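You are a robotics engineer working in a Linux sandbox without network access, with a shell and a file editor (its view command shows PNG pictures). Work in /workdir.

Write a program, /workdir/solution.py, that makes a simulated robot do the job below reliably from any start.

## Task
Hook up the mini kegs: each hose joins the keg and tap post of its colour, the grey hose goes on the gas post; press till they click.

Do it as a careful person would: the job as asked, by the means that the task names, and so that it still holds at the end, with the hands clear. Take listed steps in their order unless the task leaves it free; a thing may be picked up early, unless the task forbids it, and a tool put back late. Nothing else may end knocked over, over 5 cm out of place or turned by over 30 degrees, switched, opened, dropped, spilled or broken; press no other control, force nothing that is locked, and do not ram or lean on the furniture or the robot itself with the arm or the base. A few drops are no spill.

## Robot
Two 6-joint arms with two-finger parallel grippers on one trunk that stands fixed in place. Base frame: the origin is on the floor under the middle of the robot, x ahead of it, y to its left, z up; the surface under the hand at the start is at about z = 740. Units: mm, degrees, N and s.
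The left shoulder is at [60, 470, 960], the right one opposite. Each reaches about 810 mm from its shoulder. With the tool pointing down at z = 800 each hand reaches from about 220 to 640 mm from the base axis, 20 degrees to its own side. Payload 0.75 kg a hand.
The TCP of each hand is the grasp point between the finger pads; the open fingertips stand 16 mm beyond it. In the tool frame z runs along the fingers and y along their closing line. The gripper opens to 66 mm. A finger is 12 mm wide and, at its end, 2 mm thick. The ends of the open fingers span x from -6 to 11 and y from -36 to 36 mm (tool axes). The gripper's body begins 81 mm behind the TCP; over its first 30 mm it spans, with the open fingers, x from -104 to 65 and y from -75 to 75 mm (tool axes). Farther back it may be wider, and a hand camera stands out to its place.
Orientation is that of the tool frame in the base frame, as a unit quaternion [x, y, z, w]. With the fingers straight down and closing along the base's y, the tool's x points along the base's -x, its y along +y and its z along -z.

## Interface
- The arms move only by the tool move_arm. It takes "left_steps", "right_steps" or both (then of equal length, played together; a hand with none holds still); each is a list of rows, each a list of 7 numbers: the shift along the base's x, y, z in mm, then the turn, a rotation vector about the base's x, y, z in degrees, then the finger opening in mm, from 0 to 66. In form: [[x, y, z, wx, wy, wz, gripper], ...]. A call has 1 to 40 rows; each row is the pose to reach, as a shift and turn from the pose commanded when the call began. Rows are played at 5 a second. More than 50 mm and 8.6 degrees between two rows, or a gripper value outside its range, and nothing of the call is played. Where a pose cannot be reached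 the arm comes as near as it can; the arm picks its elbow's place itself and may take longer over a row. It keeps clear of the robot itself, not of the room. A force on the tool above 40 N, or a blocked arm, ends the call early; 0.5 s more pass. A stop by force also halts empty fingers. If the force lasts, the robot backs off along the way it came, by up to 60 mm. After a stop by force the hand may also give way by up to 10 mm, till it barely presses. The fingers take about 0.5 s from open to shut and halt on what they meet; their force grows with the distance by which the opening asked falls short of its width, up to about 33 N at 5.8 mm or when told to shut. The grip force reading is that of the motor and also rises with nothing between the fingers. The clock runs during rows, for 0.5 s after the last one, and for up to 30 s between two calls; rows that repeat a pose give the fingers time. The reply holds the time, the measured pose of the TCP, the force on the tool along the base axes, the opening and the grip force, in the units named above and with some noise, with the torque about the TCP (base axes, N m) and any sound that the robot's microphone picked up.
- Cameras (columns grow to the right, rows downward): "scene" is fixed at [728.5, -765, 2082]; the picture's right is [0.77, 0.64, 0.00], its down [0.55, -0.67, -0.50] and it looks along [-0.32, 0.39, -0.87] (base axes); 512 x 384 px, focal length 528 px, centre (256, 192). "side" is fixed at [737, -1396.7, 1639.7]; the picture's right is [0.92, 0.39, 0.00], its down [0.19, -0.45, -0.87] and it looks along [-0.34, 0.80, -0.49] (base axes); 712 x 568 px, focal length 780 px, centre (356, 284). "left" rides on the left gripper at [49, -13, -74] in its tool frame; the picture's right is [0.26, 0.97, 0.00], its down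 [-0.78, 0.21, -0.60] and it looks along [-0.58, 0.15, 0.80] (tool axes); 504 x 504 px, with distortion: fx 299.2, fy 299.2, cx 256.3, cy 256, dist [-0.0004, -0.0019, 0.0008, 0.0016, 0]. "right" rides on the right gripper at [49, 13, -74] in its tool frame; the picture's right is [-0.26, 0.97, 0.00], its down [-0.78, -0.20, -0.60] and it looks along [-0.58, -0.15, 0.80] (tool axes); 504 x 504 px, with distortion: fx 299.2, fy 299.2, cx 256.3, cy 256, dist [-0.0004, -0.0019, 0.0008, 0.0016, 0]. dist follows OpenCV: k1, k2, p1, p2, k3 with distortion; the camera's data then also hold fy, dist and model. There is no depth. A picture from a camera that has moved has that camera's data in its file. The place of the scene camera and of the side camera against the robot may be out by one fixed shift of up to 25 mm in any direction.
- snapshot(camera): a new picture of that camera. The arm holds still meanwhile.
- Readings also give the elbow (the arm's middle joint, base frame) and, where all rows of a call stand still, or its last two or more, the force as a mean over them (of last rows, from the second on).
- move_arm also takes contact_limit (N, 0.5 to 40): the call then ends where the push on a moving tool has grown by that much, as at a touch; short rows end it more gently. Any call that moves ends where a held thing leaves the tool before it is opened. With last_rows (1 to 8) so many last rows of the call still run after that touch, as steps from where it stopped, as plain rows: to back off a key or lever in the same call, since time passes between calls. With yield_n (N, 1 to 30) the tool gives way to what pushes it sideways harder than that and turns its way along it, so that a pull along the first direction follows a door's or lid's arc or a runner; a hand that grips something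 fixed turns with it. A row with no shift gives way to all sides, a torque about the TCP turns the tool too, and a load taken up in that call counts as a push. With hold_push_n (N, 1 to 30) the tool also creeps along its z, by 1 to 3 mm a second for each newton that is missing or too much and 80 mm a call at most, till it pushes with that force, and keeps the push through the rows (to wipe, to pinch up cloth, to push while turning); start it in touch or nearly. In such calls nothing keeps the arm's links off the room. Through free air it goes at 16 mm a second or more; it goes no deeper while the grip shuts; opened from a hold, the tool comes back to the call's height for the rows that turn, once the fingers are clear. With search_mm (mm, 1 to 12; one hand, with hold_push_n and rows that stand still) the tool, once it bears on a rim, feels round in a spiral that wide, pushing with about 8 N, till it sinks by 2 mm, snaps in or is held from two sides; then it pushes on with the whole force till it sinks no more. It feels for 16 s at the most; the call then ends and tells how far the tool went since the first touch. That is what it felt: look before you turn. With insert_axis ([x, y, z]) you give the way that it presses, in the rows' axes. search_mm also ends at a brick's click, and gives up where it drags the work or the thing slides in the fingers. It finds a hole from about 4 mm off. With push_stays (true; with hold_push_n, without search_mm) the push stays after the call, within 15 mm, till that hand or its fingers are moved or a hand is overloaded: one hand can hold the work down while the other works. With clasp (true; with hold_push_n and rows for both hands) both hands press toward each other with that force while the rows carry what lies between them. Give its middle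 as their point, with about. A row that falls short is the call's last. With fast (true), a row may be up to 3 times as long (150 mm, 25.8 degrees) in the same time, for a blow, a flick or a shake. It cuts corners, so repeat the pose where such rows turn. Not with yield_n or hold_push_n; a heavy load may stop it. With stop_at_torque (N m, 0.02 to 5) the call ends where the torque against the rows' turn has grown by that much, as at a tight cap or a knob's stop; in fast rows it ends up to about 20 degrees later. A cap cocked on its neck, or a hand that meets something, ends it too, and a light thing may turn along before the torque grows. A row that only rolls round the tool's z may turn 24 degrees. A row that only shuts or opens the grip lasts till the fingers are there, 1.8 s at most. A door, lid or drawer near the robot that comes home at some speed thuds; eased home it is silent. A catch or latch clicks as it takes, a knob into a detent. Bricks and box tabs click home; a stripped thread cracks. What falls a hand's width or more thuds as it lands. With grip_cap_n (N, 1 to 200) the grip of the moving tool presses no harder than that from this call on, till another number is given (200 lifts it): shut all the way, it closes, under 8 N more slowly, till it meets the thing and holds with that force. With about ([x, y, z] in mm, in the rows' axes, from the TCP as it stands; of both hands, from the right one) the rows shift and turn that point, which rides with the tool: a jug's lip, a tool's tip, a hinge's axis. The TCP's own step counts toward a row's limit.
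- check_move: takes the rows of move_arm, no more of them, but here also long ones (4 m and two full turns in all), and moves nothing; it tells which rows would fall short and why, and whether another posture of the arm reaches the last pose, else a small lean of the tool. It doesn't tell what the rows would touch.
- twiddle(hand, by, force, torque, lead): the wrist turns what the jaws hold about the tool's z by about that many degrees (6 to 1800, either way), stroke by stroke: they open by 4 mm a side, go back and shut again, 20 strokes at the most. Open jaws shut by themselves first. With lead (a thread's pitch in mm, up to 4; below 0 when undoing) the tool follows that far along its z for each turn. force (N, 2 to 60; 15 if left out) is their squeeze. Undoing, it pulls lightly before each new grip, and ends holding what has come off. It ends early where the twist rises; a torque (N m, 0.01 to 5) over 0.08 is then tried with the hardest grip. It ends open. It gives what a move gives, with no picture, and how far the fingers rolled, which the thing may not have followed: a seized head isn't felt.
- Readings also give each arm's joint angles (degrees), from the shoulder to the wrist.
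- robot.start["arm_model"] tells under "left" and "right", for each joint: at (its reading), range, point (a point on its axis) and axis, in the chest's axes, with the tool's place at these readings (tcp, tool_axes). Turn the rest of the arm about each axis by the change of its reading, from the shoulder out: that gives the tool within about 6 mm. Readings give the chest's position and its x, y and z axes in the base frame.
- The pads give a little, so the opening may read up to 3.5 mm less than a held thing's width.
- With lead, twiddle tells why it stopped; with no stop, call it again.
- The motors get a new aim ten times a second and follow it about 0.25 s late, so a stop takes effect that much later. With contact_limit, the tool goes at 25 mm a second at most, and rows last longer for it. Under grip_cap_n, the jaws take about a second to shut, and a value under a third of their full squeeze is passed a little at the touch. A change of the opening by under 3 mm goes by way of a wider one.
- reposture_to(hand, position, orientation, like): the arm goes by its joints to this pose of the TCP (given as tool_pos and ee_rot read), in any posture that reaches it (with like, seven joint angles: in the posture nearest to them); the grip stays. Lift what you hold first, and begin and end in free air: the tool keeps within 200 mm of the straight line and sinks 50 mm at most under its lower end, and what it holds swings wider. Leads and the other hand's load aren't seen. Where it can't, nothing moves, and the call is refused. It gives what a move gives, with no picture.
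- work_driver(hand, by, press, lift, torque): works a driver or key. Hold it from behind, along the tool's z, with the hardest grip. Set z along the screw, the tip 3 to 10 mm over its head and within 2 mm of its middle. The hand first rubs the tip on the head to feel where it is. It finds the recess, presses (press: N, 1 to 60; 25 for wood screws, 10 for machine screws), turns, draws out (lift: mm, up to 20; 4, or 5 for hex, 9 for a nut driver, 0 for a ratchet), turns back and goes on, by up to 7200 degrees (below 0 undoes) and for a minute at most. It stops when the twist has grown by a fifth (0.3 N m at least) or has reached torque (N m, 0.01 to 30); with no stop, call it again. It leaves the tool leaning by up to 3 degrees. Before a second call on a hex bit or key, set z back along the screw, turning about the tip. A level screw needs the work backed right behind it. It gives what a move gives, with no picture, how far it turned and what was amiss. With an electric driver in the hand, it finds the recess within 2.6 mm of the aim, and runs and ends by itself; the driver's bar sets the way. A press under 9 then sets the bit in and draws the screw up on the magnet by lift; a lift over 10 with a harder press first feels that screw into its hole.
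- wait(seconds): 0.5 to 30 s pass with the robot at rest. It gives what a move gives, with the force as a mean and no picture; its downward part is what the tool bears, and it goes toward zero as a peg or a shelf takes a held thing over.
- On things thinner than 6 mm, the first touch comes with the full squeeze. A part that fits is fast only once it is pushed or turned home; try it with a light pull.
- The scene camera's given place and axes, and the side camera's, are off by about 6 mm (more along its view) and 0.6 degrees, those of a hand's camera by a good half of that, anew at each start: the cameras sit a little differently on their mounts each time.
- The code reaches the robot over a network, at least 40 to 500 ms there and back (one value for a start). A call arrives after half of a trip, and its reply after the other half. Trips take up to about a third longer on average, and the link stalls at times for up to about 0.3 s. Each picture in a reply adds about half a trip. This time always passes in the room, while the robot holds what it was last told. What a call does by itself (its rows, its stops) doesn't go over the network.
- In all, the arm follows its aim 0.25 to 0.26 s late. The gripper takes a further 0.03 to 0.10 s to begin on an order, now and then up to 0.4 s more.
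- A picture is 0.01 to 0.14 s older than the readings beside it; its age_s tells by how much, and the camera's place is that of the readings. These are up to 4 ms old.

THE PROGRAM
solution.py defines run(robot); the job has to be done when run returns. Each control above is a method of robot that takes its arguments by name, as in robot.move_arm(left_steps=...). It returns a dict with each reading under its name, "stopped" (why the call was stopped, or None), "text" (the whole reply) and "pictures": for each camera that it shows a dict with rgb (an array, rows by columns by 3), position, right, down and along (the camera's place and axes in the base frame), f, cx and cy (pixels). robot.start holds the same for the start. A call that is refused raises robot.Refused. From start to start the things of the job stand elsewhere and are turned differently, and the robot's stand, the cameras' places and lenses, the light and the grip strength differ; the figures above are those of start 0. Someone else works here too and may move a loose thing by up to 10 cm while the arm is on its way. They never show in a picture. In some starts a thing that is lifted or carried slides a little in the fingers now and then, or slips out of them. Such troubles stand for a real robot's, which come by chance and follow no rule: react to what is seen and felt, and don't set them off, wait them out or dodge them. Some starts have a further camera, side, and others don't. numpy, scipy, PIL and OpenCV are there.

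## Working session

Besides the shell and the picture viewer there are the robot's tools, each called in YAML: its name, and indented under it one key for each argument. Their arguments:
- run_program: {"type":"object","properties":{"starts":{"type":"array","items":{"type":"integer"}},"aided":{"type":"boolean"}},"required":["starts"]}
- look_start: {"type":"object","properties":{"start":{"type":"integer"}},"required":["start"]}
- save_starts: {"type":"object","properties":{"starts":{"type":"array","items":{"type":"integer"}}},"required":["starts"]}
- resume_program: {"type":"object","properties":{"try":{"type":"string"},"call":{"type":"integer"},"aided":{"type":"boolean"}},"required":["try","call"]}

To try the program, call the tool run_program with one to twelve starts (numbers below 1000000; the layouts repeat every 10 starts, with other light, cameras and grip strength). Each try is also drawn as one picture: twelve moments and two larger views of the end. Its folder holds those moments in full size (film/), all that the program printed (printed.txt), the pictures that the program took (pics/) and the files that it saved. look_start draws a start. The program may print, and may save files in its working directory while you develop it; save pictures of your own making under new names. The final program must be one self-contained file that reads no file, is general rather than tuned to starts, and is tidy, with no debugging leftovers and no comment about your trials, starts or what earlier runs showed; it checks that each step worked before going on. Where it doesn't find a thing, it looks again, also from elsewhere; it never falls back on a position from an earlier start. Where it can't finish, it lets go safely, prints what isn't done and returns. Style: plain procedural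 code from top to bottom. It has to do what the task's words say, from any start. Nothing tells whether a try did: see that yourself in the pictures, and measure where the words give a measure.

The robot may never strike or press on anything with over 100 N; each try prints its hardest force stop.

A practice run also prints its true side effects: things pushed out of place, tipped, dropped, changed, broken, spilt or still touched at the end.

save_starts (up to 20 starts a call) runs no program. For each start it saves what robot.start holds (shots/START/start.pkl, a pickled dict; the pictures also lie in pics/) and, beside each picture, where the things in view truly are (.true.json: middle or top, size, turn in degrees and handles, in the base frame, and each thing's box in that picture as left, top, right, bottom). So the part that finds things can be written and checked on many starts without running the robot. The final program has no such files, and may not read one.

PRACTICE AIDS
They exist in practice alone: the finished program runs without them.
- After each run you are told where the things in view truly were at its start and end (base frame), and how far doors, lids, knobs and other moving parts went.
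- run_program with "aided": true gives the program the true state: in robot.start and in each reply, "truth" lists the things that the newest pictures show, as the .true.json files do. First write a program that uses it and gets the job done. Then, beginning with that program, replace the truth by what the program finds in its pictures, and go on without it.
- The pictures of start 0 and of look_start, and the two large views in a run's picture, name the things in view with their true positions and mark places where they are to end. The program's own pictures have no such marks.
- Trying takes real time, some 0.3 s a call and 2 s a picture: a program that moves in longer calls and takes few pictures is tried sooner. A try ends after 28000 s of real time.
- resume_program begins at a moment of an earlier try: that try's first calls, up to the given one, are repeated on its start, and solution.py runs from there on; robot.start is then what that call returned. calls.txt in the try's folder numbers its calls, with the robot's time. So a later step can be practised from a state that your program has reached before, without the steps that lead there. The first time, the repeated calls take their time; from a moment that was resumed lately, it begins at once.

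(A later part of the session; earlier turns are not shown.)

```bash
cd /workdir && cat src/p5_plan.py
```

```text
# ---------------------------------------------------------------- keeping clear
# A solid is a box with a rounded rim: its middle, its axes, its half sizes and the radius added around its z.

def rod(foot, axis, length, radius):
    return np.array([*(foot + axis * length / 2), *across(axis)[0], *across(axis)[1], *axis, 0, 0, length / 2, radius])


def block(centre, axes, half):
    return np.array([*centre, *axes.T.ravel(), half[0] - 8, half[1] - 8, half[2], 8])


def clearances(points, solids):
    """The distance of each point from the nearest of some solids; below zero where it lies within one."""
    axes = solids[:, 3:12].reshape(-1, 3, 3)
    local = np.abs(axes @ points.T - axes @ solids[:, :3, None]) - solids[:, 12:15, None]
    side = np.sqrt(np.maximum(local[:, 0], 0) ** 2 + np.maximum(local[:, 1], 0) ** 2) - solids[:, 15:]
    outside = np.sqrt(np.maximum(side, 0) ** 2 + np.maximum(local[:, 2], 0) ** 2)
    return np.min(outside + np.minimum(np.maximum(side, local[:, 2]), 0), axis=0)


def clearance(points, solids):
    return clearances(points, solids).min()


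def row_axes(posts):
    """Level axes of the row of posts: away from the robot, from the taps to the kegs, up."""
    return rot_z(heading(posts['keg', 'blue'] - posts['tap', 'grey']) - 90)


def fixed_solids(posts):
    """Kegs, manifold, posts and gas bottle, placed by the posts, and the robot's own platform."""
    axes, flat = row_axes(posts), np.array([1, 1, 0])
    taps = np.array([place for (kind, _), place in posts.items() if kind == 'tap']) * flat + TABLE * UP
    kegs = np.array([place for (kind, _), place in posts.items() if kind == 'keg']) * flat + TABLE * UP
    length = np.ptp(taps @ axes[:, 1]) / 2 + 42
    bottle = posts['tap', 'grey'] * flat + TABLE * UP + axes @ [47, -116, 0]
    return np.array([block(taps.mean(0) + 35 * UP, axes, (25, length, 35)), rod(bottle, UP, 125, 38), rod(bottle, UP, 215, 24),
                     block([0, 0, TABLE + 115], np.eye(3), (205, 600, 28))]
                    + [rod(keg, UP, height, radius) for keg in kegs for height, radius in ((118, 56), (135, 46), (166, 33))]
                    + [rod(place - 15 * UP, UP, 15, RING[2]) for place in posts.values()]
                    + [rod(place, UP, NIPPLE[1], NIPPLE[2]) for place in posts.values()])


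def plug_solids(plug):
    """A plug's barb with the start of its hose, its collar and its body."""
    return np.array([rod(plug['place'] + BARB_HEIGHT * plug['axis'], plug['barb'], 40, 4),
                     rod(plug['place'], plug['axis'], COLLAR[1], COLLAR[2]), rod(plug['place'], plug['axis'], CAP[1], BODY[2])])


def box_points(low, high, step=22.0):
    grid = np.stack(np.meshgrid(*[np.linspace(a, b, int((b - a) / step) + 2) for a, b in zip(low, high)]), -1).reshape(-1, 3)
    return grid[np.any((grid == low) | (grid == high), axis=1)]


def finger_points(opening):
    corners = np.array([finger_corners(side, opening, length)[1] for side in (-1, 1) for length in (0, 5, 11, 18, 26, 36, 48, 62, 78)])
    return np.concatenate([corners, (corners + corners[:, [1, 0, 3, 2]])[:, ::2] / 2], 1).reshape(-1, 3)


# The hand behind its fingers: rail, camera, bracket and motor.
HAND = np.concatenate([box_points((-20, -75, -100), (20, 75, -75)), box_points((40, -32, -95), (62, 32, -72)),
                       box_points((-104, -30, -140), (-45, 30, -100), 35), box_points((-40, -30, -200), (25, 30, -110), 45)])
OPENING = 45.0
FINGERS = finger_points(OPENING)


def arm_points(arm, q, pose):
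    """Points on the hand behind its fingers and on the underside of the forearm."""
    wrist = pose[0] - arm['tool'] * pose[1][:, 2]
    elbow = arm['shoulder'] + arm['upper'] * (rot_z(arm['sign'] * q[0]) @ rot_y(q[1] + arm['crank']))[:, 2]
    return np.concatenate([pose[0] + HAND @ pose[1].T, np.linspace(wrist, elbow, 10)[:7] - 35 * UP])


def retreat(pose, distance):
    """The pose from which the fingers come down on a plug, and to which they leave it."""
    return pose[0] + distance * unit(UP - pose[1][:, 2]), pose[1]


def draw_back(pose):
    """The shift that gets flat fingers out from under a hose before they rise."""
    return -90 * ramp(pose[1][2, 2], -0.55, -0.35) * pose[1][:, 2]


def pose_cost(arm, pose, solids):
    """How awkward it is to bring the open fingers to a pose; infinite if out of reach or if anything is in the way."""
    joints, above = joints_for(arm, pose), joints_for(arm, retreat(pose, 60))
    if joints is None or above is None:
        return np.inf
    body, fingers = arm_points(arm, joints, pose), pose[0] + FINGERS @ pose[1].T
    lift = retreat(pose, 1)[0] - pose[0]
    near = solids[np.linalg.norm(solids[:, :2] - pose[0][:2], axis=1) < 330]
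    room = min(body[:, 2].min() - TABLE, clearance(np.concatenate([body, body + 55 * lift + draw_back(pose)]), solids))
    tight = clearance(np.concatenate([fingers, fingers + 20 * lift, fingers + 45 * lift]), near) if len(near) else 99
    low = fingers[:, 2].min() - TABLE
    if room < 5 or tight < 1 or low < 0.5:
        return np.inf
    bend = min(joints[2], above[2]) - arm['crank']
    return (3 * ramp(room, 22, 5) ** 2 + 3 * ramp(tight, 9, 1) ** 2 + ramp(low, 5, 0) + 2 * ramp(bend, 45, 16) ** 2
            + ramp(joints[4], 35, 14) + 0.5 * ramp(abs(joints[5]), 90, 170) + 1.5 * ramp(abs(joints[3]), 35, 150))


# ---------------------------------------------------------------- choosing what to do

# Ways to hold a plug: how far above its mouth, the lean of the fingers against its axis, and what that costs.
HOLDS = [(27, -20, 0.5), (26, 0, 0.0), (27, 15, 0.0), (27, 30, 0.2), (26, 45, 0.5), (25, 58, 1.2),
         (9, 45, 2.0), (8, 55, 2.2), (7, 70, 2.6), (7, 90, 3.0), (7, -90, 3.5), (7, -70, 3.5), (8, -55, 3.5), (9, -45, 3.5)]
SIDE_TILTS = [(0, 0.0), (-12, 0.7), (12, 0.7), (-24, 2.2), (24, 2.2)]
STAND_COST, FETCH_COST = 3.0, 9.0
HOSE_LENGTH, GAS_HOSE_LENGTH = 595.0, 335.0


def is_upright(plug):
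    return plug['axis'][2] > 0.8


def grasp_pose(plug, grasp):
    """The tool pose of a grasp, and how the plug then sits in the tool frame."""
    height, lean, azimuth, side = grasp
    first = plug['barb'] if is_upright(plug) else unit(plug['axis'] * plug['axis'][2] - UP)
    frame = np.array([first, np.cross(plug['axis'], first), plug['axis']]).T @ rot_z(azimuth)
    level = frame @ rot_y(180 - lean)
    axes = turn(frame[:, 0] * side) @ level
    held = dict(colour=plug['colour'], axis=level.T @ plug['axis'], barb=level.T @ plug['barb'], lead=plug['lead'],
                width=2 * (BODY if height > COLLAR[1] else COLLAR)[2])
    held['place'] = PAD - height * held['axis']
    return (plug['place'] + (height + abs(side) / 8) * plug['axis'] - axes @ PAD, axes), held


def failures(work, pose):
    """The cost of trying a grasp again that has failed."""
    return sum(1.5 for place, axes in work['failed'] if np.linalg.norm(pose[0] - place) < 25 and np.trace(pose[1].T @ axes) > 2.8)


def grasp_cost(work, plug, pose, held):
    """A grasp should leave the barb free, catch no hose, and differ from those that have failed."""
    if pose[1][2, 2] > -0.4:
        return np.inf
    shut = FINGERS - np.sign(FINGERS) * [0, (OPENING - held['width']) / 2, 0]
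    coming = FINGERS + 12 * (retreat(pose, 1)[0] - pose[0]) @ pose[1]
    room = clearance(np.concatenate([shut, (shut + FINGERS) / 2, FINGERS, coming]), plug_solids(held)[:1])
    x, y, back = np.abs((plug['cloud'] - pose[0]) @ pose[1] - [3, 0, 19]).T
    level = ((plug['cloud'] - pose[0]) @ pose[1][:, 2] < 19) & (x < 7 + 0.27 * back) & (y > held['width'] / 2 - 2)
    pinched, pushed = np.sum(level & (y < OPENING / 2 + 1)), np.sum(level & (y < OPENING / 2 + 3 + 0.44 * back))
    cost = 2 * ramp(room, 8, 0) ** 2 + 2 * ramp(pinched, 1, 20) + 0.7 * ramp(pushed, 1, 30) + failures(work, pose)
    return cost if room > 0.5 else np.inf


def spin(arm, pose):
    """The heading of the fingers' closing line, counted on through whole turns of the wrist."""
    q = inverse(arm, pose)
    rough = 90 + arm['sign'] * (q[0] - q[5])
    return rough + wrap(heading(pose[1][:, 1]) - rough)


def hose_winding(work, plug, arm, pose):
    """How an upright plug's hose is wound round it, for a hand that takes it at a pose."""
    anchor = np.mean([plug['hose'][-1], *other_ends(work, plug)], axis=0)
    wound = bearings(plug, np.vstack([plug['hose'], anchor]))[-1]
    return (anchor, heading(anchor - plug['place']), wound + spin(arm, pose)) if is_upright(plug) else None


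def winding_cost(held, spot, spun):
    """A hose that gets wound round its plug comes under the mouth."""
    if held['winding'] is None:
        return 0.0
    anchor, bearing, wound = held['winding']
    wound += wrap(heading(anchor - spot) - bearing) - spun
    return 4 * ramp(abs(wound - 0.6 * held['lead']), 80, 200) + 3 * ramp(abs(wound), 150, 220)


def upright_pose(held, spot, azimuth):
    """The tool pose that stands a held plug on a spot with its barb towards `azimuth`."""
    axes = rot_z(azimuth) @ np.array([held['barb'], np.cross(held['axis'], held['barb']), held['axis']])
    return spot - axes @ held['place'], axes


def obstacles(work, without=None):
    plugs = [plug for plug in [*work['plugs'], *work['seated'].values()] if plug is not without]
    return np.concatenate([work['fixed'], *map(plug_solids, plugs)])


def without_post(solids, post):
    return solids[(np.linalg.norm(solids[:, :2] - post[:2], axis=1) > 8) | (solids[:, 2] < post[2] - 12)]


def barb_cost(work, key, azimuth, lead):
    """A hose should leave its post to the front, and keep off the posts that are still free."""
    ends = work['posts'][key] + np.array([50 * towards(azimuth), 55 * towards(azimuth + lead)])
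    free = [place for other, place in work['posts'].items() if other != key and other not in work['seated']]
    return (1.2 * ramp(towards(azimuth + 0.6 * lead) @ row_axes(work['posts'])[:, 0], -1, 0.8) ** 1.5
            + sum(2 * ramp(np.linalg.norm((ends - place)[:, :2], axis=1).min(), 55, 25) for place in free))


def best_seat(work, arm, held, key, memo):
    """The cost of the best way to put a held plug on a post, and the barb's azimuth for it."""
    post, axes = work['posts'][key], upright_pose(held, UP, 0)[1]
    offset, hold = heading(axes[:, 1]), (arm['hand'], *np.round([*held['place'], *held['axis']], 2))
    if hold not in memo:
        solids = without_post(obstacles(work), post)
        poses = {way: upright_pose(held, post, way - offset) for way in range(0, 360, 15)}
        memo[hold] = [(way, cost + 5 * ramp(axes[2, 2], -0.55, 0) + 0.6 * ramp(axes[2, 2], -0.85, -0.7), spin(arm, pose))
                      for way, pose in poses.items() if (cost := pose_cost(arm, pose, solids)) < np.inf]
    return min([(cost + barb_cost(work, key, way - offset, held['lead']) + winding_cost(held, post, spun), way - offset)
                for way, cost, spun in memo[hold]], default=(np.inf, 0))


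def post_for(work, plug):
    """The post that a loose plug belongs on: of a hose's two plugs, the one further along the row goes to the keg."""
    free = [key for key in work['posts'] if key[1] == plug['colour'] and key not in work['seated']]
    twins = [other for other in work['plugs'] if other['colour'] == plug['colour'] and other is not plug]
    if len(free) == 2 and twins:
        return 'keg' if (middle(plug) - middle(twins[0])) @ row_axes(work['posts'])[:, 1] > 0 else 'tap', plug['colour']
    return min(free, key=lambda key: np.linalg.norm(work['posts'][key] - middle(plug)))


def other_ends(work, plug):
    """The middle of the plug at the other end of a plug's hose, in a list that is empty if there is none."""
    return [middle(other) for other in [*work['plugs'], *work['seated'].values()]
            if other['colour'] == plug['colour'] and other is not plug]


def drag_cost(ends, spot):
    """The cost of taking a plug so far that its hose drags the other end along."""
    return sum(4 * ramp(np.linalg.norm(end - spot), 470, 620) for end in ends)


def hose_ends(work, colour, loose):
    """Where the ends of a hose are while only these plugs are still loose."""
    ends = {key: place for key, place in work['posts'].items() if key[1] == colour}
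    return ends | {post_for(work, plug): middle(plug) for plug in loose if plug['colour'] == colour}


def covering(work, plug, loose, spot):
    """How surely a plug's hose sweeps or covers a spot when the plug goes to its post, from 0 to 1."""
    key = post_for(work, plug)
    post, ends = work['posts'][key], hose_ends(work, plug['colour'], loose)
    last = sum(other['colour'] == plug['colour'] for other in loose) == 1
    slack = HOSE_LENGTH - max(np.linalg.norm(end - post) for other, end in ends.items() if other != key) if last else 0
    swept = np.array([post, *ends.values()], np.float32)[:, :2].copy()
    return ramp(cv2.pointPolygonTest(swept, (float(spot[0]), float(spot[1])), True) + 0.2 * slack, -50, 0)


def order_costs(work, loose, memo):
    """For each loose plug, the least that the hoses disturb each other in all if it is the next to be connected."""
    state = tuple(map(id, loose))
    if state not in memo:
        memo[state] = []
        for plug in loose:
            key, others = post_for(work, plug), [other for other in loose if other['colour'] != plug['colour']]
            ends = [end for other, end in hose_ends(work, plug['colour'], loose).items() if other != key]
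            hoses = [spot for colour in {other['colour'] for other in others}
                     for spot in np.linspace(*hose_ends(work, colour, loose).values(), 5)[1:4]]
            memo[state].append(sum(3 * covering(work, plug, loose, middle(other)) for other in others)
                               + sum(0.3 * covering(work, plug, loose, spot) for spot in hoses) + drag_cost(ends, work['posts'][key])
                               + min(order_costs(work, [other for other in loose if other is not plug], memo), default=0))
    return memo[state]


def in_the_way(work, spot):
    """How surely one of the drink hoses will sweep or cover a spot."""
    loose = [plug for plug in work['plugs'] if plug['colour'] != 'grey']
    return max([covering(work, plug, state, spot) for plug in loose for state in (loose, [plug])], default=0)


def nearer_arm(work, spot):
    return min(work['arms'].values(), key=lambda arm: np.linalg.norm(arm['shoulder'] - spot))


def free_spots(work, plug, key):
    """Open places on the table where a plug can be stood for a better grasp, best first, each with its cost."""
    post, axes = work['posts'][key], row_axes(work['posts'])
    spots = (post * [1, 1, 0] + TABLE * UP) + level_grid((-190, -120), (-300, 301), 0, 20).reshape(-1, 3) @ axes.T
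    others = [other for other in work['plugs'] if other is not plug]
    hoses = sum(level_colours(plug['views'], (spots + 3 * UP + 12 * towards(angle))[None].astype(np.float32))[0].max(1)
                for angle in range(0, 360, 45))
    costs = [np.linalg.norm(spot - plug['place']) / 200 + np.linalg.norm((spot - post)[:2]) / 300 + drag_cost(other_ends(work, plug), spot)
             + sum(6 * ramp(np.linalg.norm((middle(other) + 15 * other['barb'] - spot)[:2]), 95, 45) for other in others)
             + (6 * in_the_way(work, spot) if plug['colour'] == 'grey' else 0) + 3 * ramp(spot[0], 345, 300)
             + 4 * ramp(np.linalg.norm(spot - nearer_arm(work, post)['shoulder']), 540, 700)
             for spot in spots] + np.minimum(hoses, 1.5)
    return [(costs[k], spots[k]) for k in np.argsort(costs)[[0, 2, 5, 9, 14, 20, 30, 45]]]


def in_room(held, pose):
    """A held plug in the base frame, for a given tool pose."""
    return dict(held, place=pose[0] + pose[1] @ held['place'], axis=pose[1] @ held['axis'], barb=pose[1] @ held['barb'])


def best_stand(work, arm, held, plug, key, spots):
    """The cost and the tool pose of the best way to put a held plug down: upright if it can be, else lying."""
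    solids, best = obstacles(work, plug), (np.inf, None)
    shoulder = nearer_arm(work, work['posts'][key])['shoulder']
    lean = np.degrees(np.arctan2(-held['axis'][0], -held['axis'][2]))
    for cost, spot in spots:
        inward = heading(unit(shoulder - spot) - 0.5 * row_axes(work['posts'])[:, 0])
        ways = [(extra, upright_pose(held, spot + 2 * UP, inward + change))
                for change, extra in ((0, 0), (-30, 0.3), (30, 0.3), (180, 1), (-60, 1.2), (60, 1.2), (150, 1.4), (210, 1.4))]
        for change in (0, -35, 35, -70, 70):
            axes = leaning(inward + change + 180 * (lean < 0), np.clip(lean - np.copysign(90, lean), -25, 35))
            lying = in_room(held, (np.zeros(3), axes))
            lowest = min(underside(lying['place'], lying['axis']), (FINGERS @ axes.T)[:, 2].min() - 3)
            ways.append((9 + abs(change) / 50, (spot + (2 - lowest) * UP, axes)))
        for extra, pose in ways:
            if cost + extra < best[0] and (total := cost + extra + pose_cost(arm, pose, solids)) < best[0]:
                best = min(best, (total + winding_cost(held, spot, spin(arm, pose)), pose), key=lambda way: way[0])
    return best


def ways_to_take(work, plug, limit):
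    """All grasps of a plug that cost less than `limit`, the cheapest first."""
    solids, picks = obstacles(work, plug), []
    for height, lean, base in HOLDS:
        for side, extra in SIDE_TILTS if is_upright(plug) and height > COLLAR[1] else SIDE_TILTS[:1]:
            for azimuth in range(0, 360, 15) if base + extra < limit else ():
                grasp = (height, lean, azimuth, side)
                pose, held = grasp_pose(plug, grasp)
                own = base + extra + grasp_cost(work, plug, pose, held)
                for arm in work['arms'].values():
                    if own < limit and (cost := own + pose_cost(arm, pose, solids)) < limit:
                        picks.append(dict(cost=cost, arm=arm, grasp=grasp, pose=pose, plug=plug,
                                          held=dict(held, winding=hose_winding(work, plug, arm, pose))))
    return sorted(picks, key=lambda pick: pick['cost'])


def hose_grasps(work, plug):
    """Ways to grip a plug's hose, the cheapest first: the cost, the arm, the pose, and where the plug will then dangle."""
    solids, hose, picks = obstacles(work), plug['hose'], []
    maps = [hose_maps(view, work['plugs']) for view in plug['views']]
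    beside = box_points((-2, -22, 0), (8, 22, 14), 6.0)
    for k in range(3, min(len(hose) - 2, 45), 3):
        along, length = unit(hose[k - 2] - hose[k + 2]), plug.get('hidden', 0) + 34 + 6 * k
        for axes in [leaning(azimuth, lean) for azimuth in range(0, 360, 20) for lean in (-15, 0, 20, 40)]:
            if abs(along @ axes[:, 1]) < 0.3 and abs(along @ axes[:, 2]) < 0.8:
                place = hose[k] - axes @ [3, 0, 5]
                rise = max(0, TABLE + 0.8 - (place + FINGERS @ axes.T)[:, 2].min())
                pose = (place + rise * UP, axes)
                for arm in work['arms'].values():
                    if (cost := pose_cost(arm, pose, solids)) < np.inf:
                        others = np.delete(hose_scores(plug['views'], maps, pose[0] + beside @ axes.T), COLOURS.index(plug['colour']), 1)
                        cost += length / 80 + 2 * ramp(rise, 6, 11) + 3 * ramp(others.max(), 0.6, 0.85) + failures(work, pose)
                        picks.append((cost, arm, pose, 0.6 * min(length, 110) * along * [1, 1, 0] - 0.5 * length * UP))
    return sorted(picks, key=lambda pick: pick[0])


def plan_fetch(work, plug, limit):
    """The cheapest job under `limit` that lifts a plug to the open table by its hose; else None."""
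    key, best = post_for(work, plug), None
    extra = FETCH_COST + 3 * work['fetched'].count(key)
    picks = hose_grasps(work, plug)[:30:2] if extra < limit else []
    spots = free_spots(work, plug, key) if picks else []
    for cost, arm, (place, axes), dangle in picks:
        wanted = max(place[2], plug['place'][2] + 40) - 2 * dangle[2] + 60 * ramp(plug['place'][0] - work['posts'][key][0], -70, -20)
        for own, spot in spots:
            last = spot - dangle * [1, 1, 0.6] + 20 * UP
            for top in np.linspace(wanted, max(place[2], last[2]) + 30, 5):
                way = np.linspace(place, last, 3) * [1, 1, 0] + top * UP
                total = extra + cost + own / 2 + (wanted - top) / 60
                if total < limit and (total := total + max(pose_cost(arm, (stop, axes), work['fixed']) for stop in [*way, last])) < limit:
                    best, limit = dict(kind='fetch', key=key, plug=plug, arm=arm, pose=(place, axes), cost=total,
                                       top=top, last=last, dangle=dangle), total
    return best


def plan_plug(work, plug, limit, may_seat):
    """The cheapest job under `limit` that takes a plug to its post, or to a better place on the table; else None."""
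    key, picks, memo, best = post_for(work, plug), ways_to_take(work, plug, limit), {}, None
    for pick in picks if may_seat else ():
        if pick['cost'] < limit and (cost := pick['cost'] + best_seat(work, pick['arm'], pick['held'], key, memo)[0]) < limit:
            best, limit = dict(pick, kind='seat', key=key, cost=cost), cost
    extra = STAND_COST + 2 * work['stood'].count(key)
    picks = [pick for pick in picks if pick['cost'] + extra < limit]
    spots = free_spots(work, plug, key) if picks else []
    for pick in picks[:6] + picks[6:60:4]:
        if pick['cost'] + extra < limit:
            cost = pick['cost'] + extra + 0.5 * best_stand(work, pick['arm'], pick['held'], plug, key, spots)[0]
            if cost < limit:
                best, limit = dict(pick, kind='stand', key=key, cost=cost), cost
    return plan_fetch(work, plug, limit) or best


def wedged_hoses(work):
    """Each plug whose hose is caught in another plug, that plug, the number of the hose's point there and its offset."""
    for plug in work['plugs']:
        for other in work['plugs']:
            offsets = plug['hose'] - other['place']
            gaps = np.linalg.norm(offsets[:, :2], axis=1) + 99 * (np.abs(offsets[:, 2] - 28) > 23)
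            k = np.argmin(gaps)
            if other['colour'] != plug['colour'] and is_upright(other) and gaps[k] < 11 and k < len(offsets) - 4:
                yield plug, other, k, offsets[k]


def untangling_slides(work):
    """Slides over the table that would free a hose which is wedged in the top of another plug: the plug, its shift and a cost."""
    for plug, _, k, offset in wedged_hoses(work):
        along = heading(plug['hose'][k + 4] - plug['hose'][max(k - 4, 0)])
        for angle in (-120, -90, -60, 60, 90, 120) if offset[2] > BARB_HEIGHT and k > 1 else ():
            way, aslant = towards(along + angle), abs(np.sin(np.radians(angle)))
            yield plug, way * (55 + 0.9 * k) / aslant, 3 * (1 - aslant) - 0.1 * offset @ way


def plan_slide(work):
    """The cheapest job that frees a wedged hose; None if there is none, or no way to do it."""
    best, limit, picks = None, 14.0, {}
    for plug, change, cost in untangling_slides(work):
        key, solids = post_for(work, plug), obstacles(work, plug)
        shape = np.vstack([rims(plug['place'], plug['axis'], COLLAR)[::5], rims(plug['place'], plug['axis'], BODY)[::5], plug['hose'][:1]])
        cost += sum(2 * ramp(clearance(shape + share * change, solids), 10, -8) for share in (0.35, 0.7, 1.0))
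        cost += 6 * ramp(plug['place'][0] + change[0], 300, 250) + 5 * work['slid'].count(key)
        if cost < limit and id(plug) not in picks:
            picks[id(plug)] = [pick for pick in ways_to_take(work, plug, 8) if pick['grasp'][0] > COLLAR[1]][:60]
        for pick in picks.get(id(plug), ()):
            goal = (pick['pose'][0] + change + 3 * UP, pick['pose'][1])
            if cost + pick['cost'] < limit and (total := cost + pick['cost'] + pose_cost(pick['arm'], goal, solids)) < limit:
                best, limit = dict(pick, kind='slide', key=key, cost=total, change=change), total
    return best


def choose_job(work):
    """What to do next: the plug whose hose disturbs the others least. The gas comes last, but may be set aside early."""
    drinks = [plug for plug in work['plugs'] if plug['colour'] != 'grey']
    costs = order_costs(work, drinks, {})
    queue = [(2 * (cost - min(costs)) + 3 * work['refused'].count(post_for(work, plug)), plug, True) for cost, plug in zip(costs, drinks)]
    for plug in work['plugs']:
        if plug['colour'] == 'grey':
            queue.append((30.0, plug, True))
            if drinks and (in_the_way(work, middle(plug)) > 0.6 or min(gap(plug, other) for other in drinks) < 60):
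                queue.append((-7.0, plug, False))
    caught = [id(other) for _, other, _, offset in wedged_hoses(work) if offset[2] < BARB_HEIGHT]
    best, limit = None, 70.0
    for rank, plug, may_seat in sorted([(rank + 20 * (id(plug) in caught), plug, may_seat) for rank, plug, may_seat in queue],
                                       key=lambda entry: entry[0]):
        job = plan_plug(work, plug, limit - rank, may_seat) if rank < limit else None
        if job:
            best, limit = job, rank + job['cost']
    return best
```

```bash
cd /workdir && cat src/p0_head.py src/p1_arm.py src/p4_plugs.py
```

```text
"""Hook up the mini kegs: press each hose's plugs onto the posts of its colour.

Units are mm, degrees and N. A pose is a pair (position, rotation matrix) in the base frame.
"Read" poses are what the motors report; "true" poses are corrected by the calibration.
"""
import cv2
import numpy as np
from scipy.spatial.transform import Rotation

HANDS = ('left', 'right')
UP = np.array([0.0, 0.0, 1.0])
TABLE = 740.0


# ---------------------------------------------------------------- geometry

def unit(v):
    return v / np.linalg.norm(v, axis=-1, keepdims=True)


def wrap(angle):
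    return (angle + 180.0) % 360.0 - 180.0


def ramp(value, low, high):
    return np.clip((value - low) / (high - low), 0, 1)


def heading(v):
    return np.degrees(np.arctan2(v[1], v[0]))


def towards(angle):
    return np.array([np.cos(np.radians(angle)), np.sin(np.radians(angle)), 0.0])


def angle_between(a, b):
    return np.degrees(np.arccos(np.clip(unit(a) @ unit(b), -1, 1)))


def rot_z(angle):
    c, s = np.cos(np.radians(angle)), np.sin(np.radians(angle))
    return np.array([[c, -s, 0], [s, c, 0], [0, 0, 1]])


def rot_y(angle):
    c, s = np.cos(np.radians(angle)), np.sin(np.radians(angle))
    return np.array([[c, 0, s], [0, 1, 0], [-s, 0, c]])


def turn(vector):
    return cv2.Rodrigues(np.radians(np.asarray(vector, float)))[0]


def turn_vector(matrix):
    return Rotation.from_matrix(matrix).as_rotvec(degrees=True)


def leaning(azimuth, lean):
    """Tool axes with the fingers pointing down and, by `lean`, towards `azimuth`."""
    return rot_z(azimuth) @ rot_y(180.0 - lean)


# ---------------------------------------------------------------- the arms

JOINTS = [0, 1, 3, 4, 5, 6]
# How far each joint's command runs ahead before friction lets the joint follow.
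SLACK = np.array([0.12, 0.7, 0.22, 0.2, 0.15, 0.1])
STIFFNESS = np.array([5.0, 5.0, 5.5, 1.5, 1.5, 1.5])  # N m per degree


def make_arm(start, hand):
    """Link lengths, camera mount and running state of one arm."""
    model = start['arm_model'][hand]
    points, joints = np.array(model['point']), np.array(model['at'])[JOINTS]
    sign = np.sign(model['axis'][0][2])
    upper = points[3] - points[1]
    arm = dict(hand=hand, sign=sign, shoulder=points[1] + start['chest position'],
               upper=np.linalg.norm(upper), fore=np.linalg.norm(points[5] - points[3]),
               tool=np.linalg.norm(model['tcp'] - points[5]),
               crank=np.degrees(np.arctan2(upper @ towards(sign * joints[0]), upper[2])) - joints[1],
               limits=np.array(model['range'])[JOINTS], error=np.zeros(12), slack=np.zeros(6), gain=np.ones(3),
               grip=66.0, clicked=False, snagged=None)
    take_readings(arm, start)
    arm['command'] = arm['read']
    picture, axes = start['pictures'][hand], np.array(model['tool_axes']).T
    arm['mount'] = (axes.T @ (picture['position'] - arm['read'][0]), square(axes.T @ picture_axes(picture)))
    return arm


def square(matrix):
    u, _, v = np.linalg.svd(matrix)
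    return u @ v


def picture_axes(picture):
    return square(np.array([picture['right'], picture['down'], picture['along']]).T)


def take_readings(arm, reply):
    hand = arm['hand']
    arm['read'] = (np.array(reply[hand + '_tool_pos'], float), Rotation.from_quat(reply[hand + '_ee_rot']).as_matrix())
    arm['joints'] = np.array(reply[hand + '_joint angles'])[JOINTS]
    arm['force'] = np.array(reply[hand + '_contact_force'], float)
    arm['opening'] = reply[hand + '_opening']


def forward(arm, q):
    """Tool pose at the joint angles q."""
    sign = arm['sign']
    base = rot_z(sign * q[0])
    fore = base @ rot_y(q[1] + q[2])
    axes = fore @ rot_z(sign * q[3]) @ rot_y(q[4]) @ rot_z(sign * q[5])
    elbow = arm['shoulder'] + arm['upper'] * (base @ rot_y(q[1] + arm['crank']))[:, 2]
    return elbow + arm['fore'] * fore[:, 2] + arm['tool'] * axes[:, 2], axes


def inverse(arm, pose):
    """Joint angles for a tool pose, with the elbow up and the wrist bent down; None where the arm is too short."""
    sign, upper, fore = arm['sign'], arm['upper'], arm['fore']
    wrist = pose[0] - arm['tool'] * pose[1][:, 2] - arm['shoulder']
    span = np.linalg.norm(wrist)
    if not 100 < span < upper + fore - 1:
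        return None
    elbow = np.degrees(np.arccos((span ** 2 - upper ** 2 - fore ** 2) / (2 * upper * fore)))
    rise = np.degrees(np.arctan2(np.hypot(*wrist[:2]), wrist[2])
                      - np.arccos((span ** 2 + upper ** 2 - fore ** 2) / (2 * span * upper)))
    rest = (rot_z(heading(wrist)) @ rot_y(rise + elbow)).T @ pose[1]
    roll, pitch = heading(rest[:, 2]), np.degrees(np.arccos(np.clip(rest[2, 2], -1, 1)))
    spin = heading([-rest[2, 0], rest[2, 1]])
    return np.array([sign * heading(wrist), rise - arm['crank'], elbow + arm['crank'], sign * roll, pitch, sign * spin])


def corrected(arm, pose, q, error=None):
    """The true tool pose that belongs to a read pose taken at about the joint angles q."""
    error = arm['error'] if error is None else error
    (p0, r0), (p1, r1) = forward(arm, q), forward(arm, q + error[:6])
    change = r1 @ r0.T
    return p1 + change @ (pose[0] - p0), change @ pose[1]


def tool_pose(arm):
    return corrected(arm, arm['read'], arm['joints'])


def joints_for(arm, pose):
    """Joint readings that bring the tool truly to a pose, or None if it is not well within reach."""
    q = inverse(arm, pose)
    if q is None:
        return None
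    q = q - arm['error'][:6]
    inside = np.all(q > arm['limits'][:, 0] + 4) and np.all(q < arm['limits'][:, 1] - 4)
    return q if inside and q[2] > arm['crank'] + 16 and q[4] > 14 else None


def rows_through(arm, poses, grip):
    here = arm['command']
    return [[*map(float, p - here[0]), *map(float, turn_vector(r @ here[1].T)), float(grip)] for p, r in poses]


def play(robot, arms, paths):
    """Send the hands named in `paths` through their read poses, one row each; returns the last reply."""
    count = max(len(path) for path in paths.values())
    paths = {hand: path + path[-1:] * (count - len(path)) for hand, path in paths.items()}
    for first in range(0, count, 40):
        parts = {hand: path[first:first + 40] for hand, path in paths.items()}
        steps = {hand + '_steps': rows_through(arms[hand], part, arms[hand]['grip']) for hand, part in parts.items()}
        reply = robot.move_arm(**steps)
        if 'out of reach' in reply['text']:
            reply = dict(reply, stopped='out of reach')
        for arm in arms.values():
            take_readings(arm, reply)
        for hand, part in parts.items():
            arm = arms[hand]
            last = [q for pose in [arm['command'], *part][-5:] if (q := inverse(arm, pose)) is not None]
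            for change in np.diff(last, axis=0) if last else ():
                arm['slack'] = np.clip(arm['slack'] + change, -SLACK, SLACK)
            arm['command'] = arm['read'] if reply['stopped'] else part[-1]
            arm['clicked'] |= any(sound in str(reply.get('heard')) for sound in ('snap', 'click'))
        if reply['stopped']:
            break
    return reply


def straight(first, last, step=30.0):
    """Poses along a straight line, without the first."""
    shift, change = last[0] - first[0], turn_vector(last[1] @ first[1].T)
    count = int(max(1, np.ceil(np.linalg.norm(shift) / step), np.ceil(np.linalg.norm(change) / 8.2)))
    return [(first[0] + shift * k / count, turn(change * k / count) @ first[1]) for k in range(1, count + 1)]


def by_joints(arm, goals, step=35.0):
    """Read poses that take the arm through the joint angles in `goals`, each joint at an even pace."""
    first = inverse(arm, arm['command'])
    first = arm['joints'] if first is None else first
    path = [arm['command']]
    for begin, goal in zip([first, *goals], goals):
        knots = path[-1:] + [forward(arm, q) for q in np.linspace(begin, goal, 61)[1:]]
        cost = np.cumsum([max(np.linalg.norm(b[0] - a[0]) / step, np.linalg.norm(turn_vector(b[1] @ a[1].T)) / 6.5)
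                          for a, b in zip(knots, knots[1:])])
        count = int(np.ceil(cost[-1] + 1e-6))
        for k in range(1, count + 1):
            path += straight(path[-1], knots[1 + min(59, np.searchsorted(cost, cost[-1] * k / count))], 45.0)
        path += path[-1:]
    return path[1:]


def steer(robot, arms, arm, goal, step=10.0):
    """One move to a true pose near by, which allows for the arm's sag and for the slack in its joints."""
    wanted, now, aim = (inverse(arm, pose) for pose in (goal, arm['read'], arm['command']))
    if wanted is None:
        return None
    wanted = wanted - arm['error'][:6]
    now, aim = (arm['joints'] if q is None else q for q in (now, aim))
    change = wanted - now
    take_up = (np.sign(change) * SLACK - arm['slack']) * ramp(np.abs(change), 0.03, 0.15)
    return play(robot, arms, {arm['hand']: straight(arm['command'], forward(arm, aim + change + take_up), step)})


def deflection(arm, point, force):
    """How far beyond their places the joints must be commanded to exert a force at a point of the tool."""
    place, axes = forward(arm, arm['joints'])
    local = axes.T @ (point - tool_pose(arm)[0])
    moved = [forward(arm, arm['joints'] + change) for change in np.eye(6) * np.degrees(1e-4)]
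    levers = np.array([p + r @ local - place - axes @ local for p, r in moved]) * 10
    return levers @ force / STIFFNESS

def part_pattern(part):
    """Where a coloured part of a plug, and the rim around it, show when seen from 0, 10 ... 180 degrees off its axis."""
    u, v = np.meshgrid(*[np.linspace(-1.6, 1.6, 65) * part[2]] * 2, indexing='ij')
    middle, patterns = (part[0] + part[1]) / 2, []
    for angle in np.radians(np.arange(0, 181, 10)):
        label = np.zeros(u.shape)
        for foot, top, radius in (COLLAR, BODY, CAP)[::1 if angle < np.pi / 2 else -1]:
            bulge = np.sqrt(np.maximum(radius ** 2 - v ** 2, 0)) * abs(np.cos(angle))
            label[(np.abs(v) < radius) & (u > (foot - middle) * np.sin(angle) - bulge)
                  & (u < (top - middle) * np.sin(angle) + bulge)] = radius
        own = (label == part[2]).astype(np.float32)
        rim = cv2.dilate(own, disc(17)) * np.isin(label, (0, BODY[2]))
        patterns.append([cv2.resize(layer, (13, 13), interpolation=cv2.INTER_AREA).ravel() for layer in (own, rim)])
    return np.stack([u[2::5, 2::5].ravel(), v[2::5, 2::5].ravel()], 1).astype(np.float32), np.array(patterns)


PATTERNS = {part: part_pattern(part) for part in (COLLAR, CAP)}


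def plug_scores(views, colour, places, axes):
    """How well plugs of a colour at these places and with these axes explain the pictures, up to 1."""
    total, weights = 0.0, 0.0
    for part, (spots, patterns) in PATTERNS.items():
        middles = places + axes * (part[0] + part[1]) / 2
        for view in views:
            sight = view['camera'][0] - middles
            distance = np.linalg.norm(sight, axis=1, keepdims=True)
            sideways = unit(np.cross(sight, axes) + 1e-6)
            steps = np.stack([np.cross(sideways, sight / distance), sideways], 1)
            centre = project(view, middles)[:, None].astype(np.float32)
            pixels = centre + spots @ (project(view, middles[:, None] + steps).astype(np.float32) - centre)
            maps, clear = colour_maps(view)
            angle = np.degrees(np.arccos(np.clip(np.sum(sight / distance * axes, 1), -1, 1)))
            pattern = patterns[np.rint(angle / 10).astype(int)]
            fit = np.einsum('nkp,np->nk', pattern, sample(maps[COLOURS.index(colour)], pixels))
            seen = np.einsum('nkp,np->nk', pattern, sample(clear, pixels))
            weight = np.sqrt(seen[:, 0]) * part[2] * np.minimum(1.5, 280 / distance[:, 0])
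            total = total + weight * (fit[:, 0] / (seen[:, 0] + 0.5) - fit[:, 1] / (seen[:, 1] + 0.5))
            weights = weights + weight
    return total / (weights + 15)


def hunt(score, places, axes, shift, tip):
    """The best of these plug poses, improved by random steps that begin with the size of `shift` and `tip`."""
    dice = np.random.default_rng(0)
    for size in (1.0, 0.7, 0.45, 0.25):
        best = np.argsort(-score(places, axes))[np.arange(96) % 6]
        steps = dice.normal(size=(2, 96, 3)) * size * (np.arange(96) >= 6)[:, None]
        middles = places[best] + 22 * axes[best] + steps[0] * shift
        axes = unit(axes[best] + steps[1] * np.radians(tip))
        places = middles - 22 * axes
    scores = score(places, axes)
    return places[np.argmax(scores)], axes[np.argmax(scores)], scores.max()


def fit_plug(views, colour, place, axis, spread, reach=3.0, barb=None):
    """Fit a plug by its cap and its collar. From near by, its barb is given, and the cap's mirrored foot is left out."""
    def hiders(view, place, axis, part):
        faces_cap = (view['camera'][0] - place - axis * part[1]) @ axis > 0
        solids = [rims(place, axis, BODY, 0.7)] if faces_cap == (part is COLLAR) else []
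        if barb is not None and part is CAP and faces_cap:
            solids.append(rims(place, axis, (BARB_HEIGHT, CAP[0], CAP[2] - 0.2)))
        if barb is not None and part is COLLAR and barb @ (view['camera'][0] - place) > 0:
            solids.append(rims(place + BARB_HEIGHT * axis, barb, (BODY[2], 42, 5.5)))
        return solids

    return fit_outlines(views, colour, place, axis, [CAP, COLLAR], hiders, spread, reach)


def underside(places, axes):
    """The height of the lowest point of plugs."""
    lean = np.linalg.norm(axes[..., :2], axis=-1)
    return places[..., 2] + np.minimum(-COLLAR[2] * lean, BODY[1] * axes[..., 2] - BODY[2] * lean)


def find_barb(views, colour, place, axis):
    """The direction of a plug's barb, a bright and streaky stem at which the hose begins, and how sure it is."""
    first, second = across(axis)
    angles = np.radians(np.arange(0, 360, 4.0))[:, None]
    ways = np.cos(angles) * first + np.sin(angles) * second
    stems = place + axis * BARB_HEIGHT + ways[:, None] * np.array([17, 21, 25, 29, 32, 38, 40])[:, None]
    offsets = np.array([-7, -3.6, -2.4, -1.2, 0, 1.2, 2.4, 3.6, 7])[:, None]
    total, weights = 0.0, 0.2
    for view in views:
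        sight = view['camera'][0] - stems[:, 0]
        pixels = project(view, stems[:, :, None] + unit(np.cross(sight, ways))[:, None, None] * offsets)
        maps, clear = colour_maps(view)
        light = np.log(sample(view['rgb'], pixels[:, :5]) + 10.0)
        white = light.min(3).mean(1)
        cues = [ramp(white[:, 2:7].max(1) - white[:, [0, 8]].max(1), 0, 0.8),
                ramp(np.abs(np.diff(light.mean((1, 3))[:, 1:8], 2)).mean(1), 0, 0.25),
                sample(maps[COLOURS.index(colour)], pixels[:, 5:, 3:6]).mean((1, 2)),
                sample(maps[:3].max(0), pixels[:, :5, 3:6]).mean((1, 2))]
        weight = sample(clear, pixels[..., 4, :]).min(1) * np.minimum(2, 280 / np.linalg.norm(sight, axis=1)) ** 2
        total, weights = total + weight * np.array(cues), weights + weight
    bright, streaky, hose, coloured = total / weights
    scores = (bright + 0.05) * (streaky + 0.05) * (hose + 0.5) * (1.1 - coloured)
    scores *= ramp(stems[:, 4, 2], TABLE - 6, TABLE) + 1e-3
    best = np.argmax(scores)
    return unit((np.maximum(scores - 0.6 * scores[best], 0) * (ways @ ways[best] > 0.9)) @ ways), scores[best]


def middle(plug):
    return plug['place'] + 22 * plug['axis']


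def gap(plug, other):
    return np.linalg.norm(middle(plug) - middle(other))


def plug_near(views, colour, spot, solids):
    """The plug that fits best near a patch of its colour, which may be its cap or its collar."""
    views = [view for view in seeing(views, spot, 480) if clearance(np.linspace(spot, view['camera'][0], 40), solids) > 0]
    views = sorted(views, key=lambda view: np.linalg.norm(view['camera'][0] - spot))[:4]
    if not views:
        return None
    axes = np.array([rot_z(azimuth) @ rot_y(tilt) @ UP for tilt in (3, 22, 45, 70, 92) for azimuth in range(0, 360, 20)] * 2)
    places = spot - axes * np.repeat([44, 6.5], len(axes) // 2)[:, None]
    places[:, 2] += np.maximum(TABLE - underside(places, axes), 0 if spot[2] > TABLE + 50 else -100)

    def score(places, axes):
        height = underside(places, axes) - TABLE
        return plug_scores(views, colour, places, axes) - 0.1 * ramp(height, 6, 25) - 0.4 * ramp(height, -2, -15)

    place, axis, likeness = hunt(score, places, axes, 4.0, 10.0)
    if likeness < 0.2:
        return None
    place, axis, quality = fit_plug(views, colour, place, axis, (5, 5, 5, 12, 12))
    barb, sure = find_barb(views, colour, place, axis)
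    merit = likeness * quality * (0.7 + 0.3 * ramp(sure, 0.03, 0.2)) * ramp(place[0], 200, 240)
    merit *= (0.6 if len(views) < 2 else 1.0) * (1 - 0.3 * ramp(underside(place, axis) - TABLE, 15, 40))
    return dict(colour=colour, place=place, axis=axis, barb=barb, views=views, merit=merit)


def find_plugs(views, wanted, solids, y_range, heights):
    """The loose plugs in some views, at most as many of each colour as `wanted` says."""
    grids = np.array([level_grid((210, 660), y_range, TABLE + height, 2.5) for height in heights])
    spots = np.array([round_spots(level_colours(views, grid), -5, 9, 2.5) * (1 if height < 50 else 0.7)
                      for grid, height in zip(grids, heights)])
    plugs = []
    for colour, count in wanted.items():
        left, found, tries = spots[..., COLOURS.index(colour)], [], 0
        while left.max() > 0.08 and tries < count + 2 + len(heights) and sum(plug['merit'] > 0.35 for plug in found) < count:
            spot = grids[np.unravel_index(np.argmax(left), left.shape)].astype(float)
            left[np.linalg.norm(grids - spot, axis=-1) < 20] = 0
            if clearance(spot[None], solids) < 4:
                continue
            plug, tries = plug_near(views, colour, spot, solids), tries + 1
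            if plug and plug['merit'] > 0.13 and clearance(middle(plug)[None], solids) > 4:
                if all(plug['merit'] > other['merit'] or gap(plug, other) > 30 for other in found):
                    found = [other for other in found if gap(plug, other) > 30] + [plug]
                if plug['merit'] > 0.35:
                    left[np.linalg.norm(grids - middle(plug), axis=-1) < 36] = 0
        plugs += sorted(found, key=lambda plug: -plug['merit'])[:count]
    return plugs


def plug_on(views, colour, post):
    """The plug that fits best on a post; its merit tells whether there is one."""
    place, axis, likeness = hunt(lambda places, axes: plug_scores(views, colour, places, axes),
                                 post + np.arange(0, 12, 2)[:, None] * UP, np.tile(UP, (6, 1)), 2.0, 4.0)
    place, axis, quality = fit_plug(views, colour, place, axis, (3, 3, 4, 5, 5))
    return dict(colour=colour, place=place, axis=axis, barb=find_barb(views, colour, place, axis)[0], views=views, merit=likeness * quality)


def swung(held, place, axis):
    """A held plug at a new place and with a new axis; its barb turns along."""
    barb = turn(np.degrees(np.cross(held['axis'], axis))) @ held['barb']
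    return dict(held, place=place, axis=axis, barb=unit(barb - (barb @ axis) * axis))


def by_collar(held):
    return held['width'] > 2 * BODY[2]


def fit_in_hand(view, held):
    """Where a plug that may have slid, swung or rolled sits between the fingers, in the tool frame; None if not seen."""
    (place, axes), camera = view['tool'], view['camera']
    maps = np.array([cv2.morphologyEx(layer, cv2.MORPH_OPEN, disc(5)) for layer in colour_maps(view)[0]])
    views = [dict(view, maps=maps, camera=(axes.T @ (camera[0] - place), axes.T @ camera[1]))]
    swings = [rot_y(angle) for angle in range(-120, 121, 10) for _ in range(9)]
    slides = np.tile(np.arange(-16, 17, 4), len(swings) // 9)
    places = np.array([PAD + swing @ (held['place'] + slide * held['axis'] - PAD) for swing, slide in zip(swings, slides)])

    def score(places, axes):
        slid = np.linalg.norm(places + axes * ((PAD - held['place']) @ held['axis']) - PAD, axis=1)
        return plug_scores(views, held['colour'], places, axes) + 0.1 * ramp(axes @ held['axis'], 0, 1) - 0.02 * slid

    roll = 3.0 if by_collar(held) else 1.0
    place, axis, _ = hunt(score, places, swings @ held['axis'], np.array([3.5, 0.7 * roll, 3.5]), np.array([6, 2 * roll, 6]))
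    fits = [fit_plug(views, held['colour'], held['place'], held['axis'], (1.5, 1, 1.5, 1.5, 2), 1.5, held['barb']),
            fit_plug(views, held['colour'], place, axis, (5, 2 * roll, 5, 5 * roll, 8), 3.0, swung(held, place, axis)['barb'])]
    places, axes, qualities = map(np.array, zip(*fits))
    best = np.argmax(qualities + score(places, axes) + [0.2, 0])
    needed = 0.35 + 0.25 * ramp(angle_between(axes[best], held['axis']), 5, 12)
    return swung(held, places[best], axes[best]) if qualities[best] > needed else None


# ---------------------------------------------------------------- finding hoses

def hose_maps(view, plugs):
    """How well each pixel fits the middle of a hose of each colour, and whether it is clear of fingers and plugs."""
    maps, clear = colour_maps(view)
    maps, clear = cv2.merge(list(maps)), clear.copy()
    for plug in plugs:
        for part in (COLLAR, BODY, CAP) if project(view, plug['place']).min() > -100 else ():
            cv2.fillConvexPoly(clear, cv2.convexHull(project(view, rims(plug['place'], plug['axis'], part, 0.5)).astype(np.int32)), 0)
    wide = cv2.morphologyEx(cv2.morphologyEx(maps, cv2.MORPH_CLOSE, np.ones((3, 3))), cv2.MORPH_OPEN, disc(19))
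    thin = cv2.dilate(maps * (1 - cv2.dilate(wide, disc(3))) * clear[..., None], disc(3))
    return np.minimum(1.15 * cv2.GaussianBlur(thin, (0, 0), 1.5), 1) * clear[..., None], clear


def hose_scores(views, maps, points):
    """How well the views agree on a hose of each colour at some points; one view alone counts for less."""
    votes, voters = 0.0, 0.0
    for view, (fit, clear) in zip(views, maps):
        pixels = project(view, points.astype(np.float32), [part.astype(np.float32) for part in view['camera']])
        votes, voters = votes + sample(fit, pixels), voters + sample(clear, pixels)
    return (votes + 0.25 * np.maximum(2 - voters, 0)[..., None]) / np.maximum(voters, 2)[..., None]


def barb_end(plug):
    return plug['place'] + BARB_HEIGHT * plug['axis'] + 34 * plug['barb'], plug['barb']


def follow_hose(views, maps, colour, start, solids, length):
    """The points, 6 mm apart, along which a hose most likely runs on from a point and a direction, as far as it shows."""
    dice, paths, ways, totals = np.random.default_rng(0), start[0][None, None], start[1][None], np.zeros((1, 1))
    for count in range(int(length / 6)):
        parents, limber = np.arange(1500) % len(paths), 1.0 if count > 5 else 3.0
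        tips = paths[parents, -1] + 6 * unit(ways[parents] + limber * dice.normal(size=(1500, 3)) * dice.uniform(0.03, 0.5, (1500, 1)))
        tips[:, 2] = np.maximum(tips[:, 2], TABLE + 3)
        steps = unit(tips - paths[parents, -1])
        gain = hose_scores(views, maps, tips)[:, COLOURS.index(colour)] ** 2 - (clearances(tips, solids) < 0)
        gain -= 0.3 + 0.0006 * (tips[:, 2] - TABLE) + 3 * (1 - np.sum(steps * ways[parents], 1)) / limber ** 2
        gain -= np.any(np.linalg.norm(paths[parents, :-4] - tips[:, None], axis=2) < 8, axis=1)
        order = np.argsort(-totals[parents, -1] - gain)
        best = order[np.sort(np.unique(np.rint(np.c_[tips / 2.5, steps * 2.5][order]), axis=0, return_index=True)[1])[:300]]
        paths = np.concatenate([paths[parents[best]], tips[best, None]], 1)
        ways, totals = steps[best], np.c_[totals[parents[best]], totals[parents[best], -1] + gain[best]]
        if totals[0, -1] < totals[0].max() - 4:
            break
    return paths[0, :np.argmax(totals[0]) + 1]


def hose_cloud(views, maps, spot, solids):
    """Points on all hoses around a spot."""
    grid = np.array([level_grid((spot[0] - 60, spot[0] + 60), (spot[1] - 60, spot[1] + 60), height, 3.0)
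                     for height in np.arange(max(spot[2] - 36, TABLE - 3), spot[2] + 50, 3.0)])
    scores = hose_scores(views, maps, grid)
    points = grid[2:-2][np.minimum(scores[:-4], scores[4:]).max(-1) > 0.72]
    return points[clearances(points, solids) > 4]


def bearings(plug, points):
    """How far a line of points has gone round a plug from its barb, counted on through whole turns."""
    offsets = points - plug['place']
    return np.degrees(np.unwrap(np.arctan2(offsets @ np.cross(plug['axis'], plug['barb']), offsets @ plug['barb'])))
```

```bash
cd /workdir && ls runs | tail -30 | tr '\n' ' '; echo; for r in runs/04[0-7]*; do f=$r/dbg.txt; [ -f $f ] && echo "$(basename $r) $(grep -h 'END' $f | head -1) :: $(grep -h '!' $f | grep -oE '[0-9.]+ N' | tr '\n' ' ' | cut -c1-150)"; done; cat dev/brief.sh
```

```text
034_start131 035_start133 036_start136 037_start136 038_start132 039_start131 040_start133 041_start131 042_start135 043_start137 043_start138 043_start139 043_start141 043_start142 044_start130 044_start140 045_start143 045_start144 045_start145 045_start146 045_start150 046_start145 047_start151 047_start152 047_start153 047_start154 047_start160 047_start170 048_start160 049_start160 
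040_start133    0 END real 482s pics 0 seated 0 :: 
041_start131    0 END real 473s pics 0 seated 0 :: 
042_start135  555 END real 385s pics 3 seated 1 :: 
043_start137 1098 END real 1073s pics 119 seated 7 :: 40 N 40 N 
043_start138  858 END real 916s pics 109 seated 7 :: 
043_start139 1343 END real 1258s pics 177 seated 7 :: 40 N 
043_start141  763 END real 819s pics 105 seated 7 :: 40 N 
043_start142  831 END real 884s pics 116 seated 7 :: 
044_start130 3057 END real 3353s pics 432 seated 7 :: 40 N 
044_start140 1060 END real 1516s pics 133 seated 7 :: 
045_start143 1194 END real 1394s pics 178 seated 7 :: 
045_start144 1324 END real 1356s pics 203 seated 7 :: 
045_start145 1419 END real 1317s pics 191 seated 6 :: 
045_start146  895 END real 941s pics 152 seated 7 :: 
045_start150 1632 END real 2546s pics 283 seated 4 :: 40 N 40 N 45 N 46 N 44 N 44 N 40 N 
046_start145  217 END real 215s pics 26 seated 0 :: 
047_start151  697 END real 718s pics 101 seated 7 :: 
047_start152 1345 END real 1374s pics 192 seated 7 :: 40 N 46 N 42 N 44 N 
047_start153  918 END real 939s pics 115 seated 7 :: 
047_start154 1416 END real 1313s pics 174 seated 7 :: 
047_start160 2100 END real 3118s pics 310 seated 6 :: 40 N 40 N 40 N 40 N 46 N 40 N 40 N 40 N 40 N 40 N 40 N 40 N 40 N 52 N 52 N 52 N 40 N 40 N 106 N 92 N 109 N 50 N 42 N 40 N 66 N 
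047_start170 2102 END real 2203s pics 356 seated 4 :: 
#!/bin/bash
# short digest of run logs
for d in /workdir/runs/$1*; do echo "== $(basename $d)"; grep -E "FAILED|!|MISS|LEFT|LOST|SEARCH|END|None|STAND|SLIDE|CAP|FETCH|settle off|grip (0|[0-9]|1[0-9]|2[5-9]|3[0-9])\." $d/dbg.txt | cut -c1-${2:-200}; done
```

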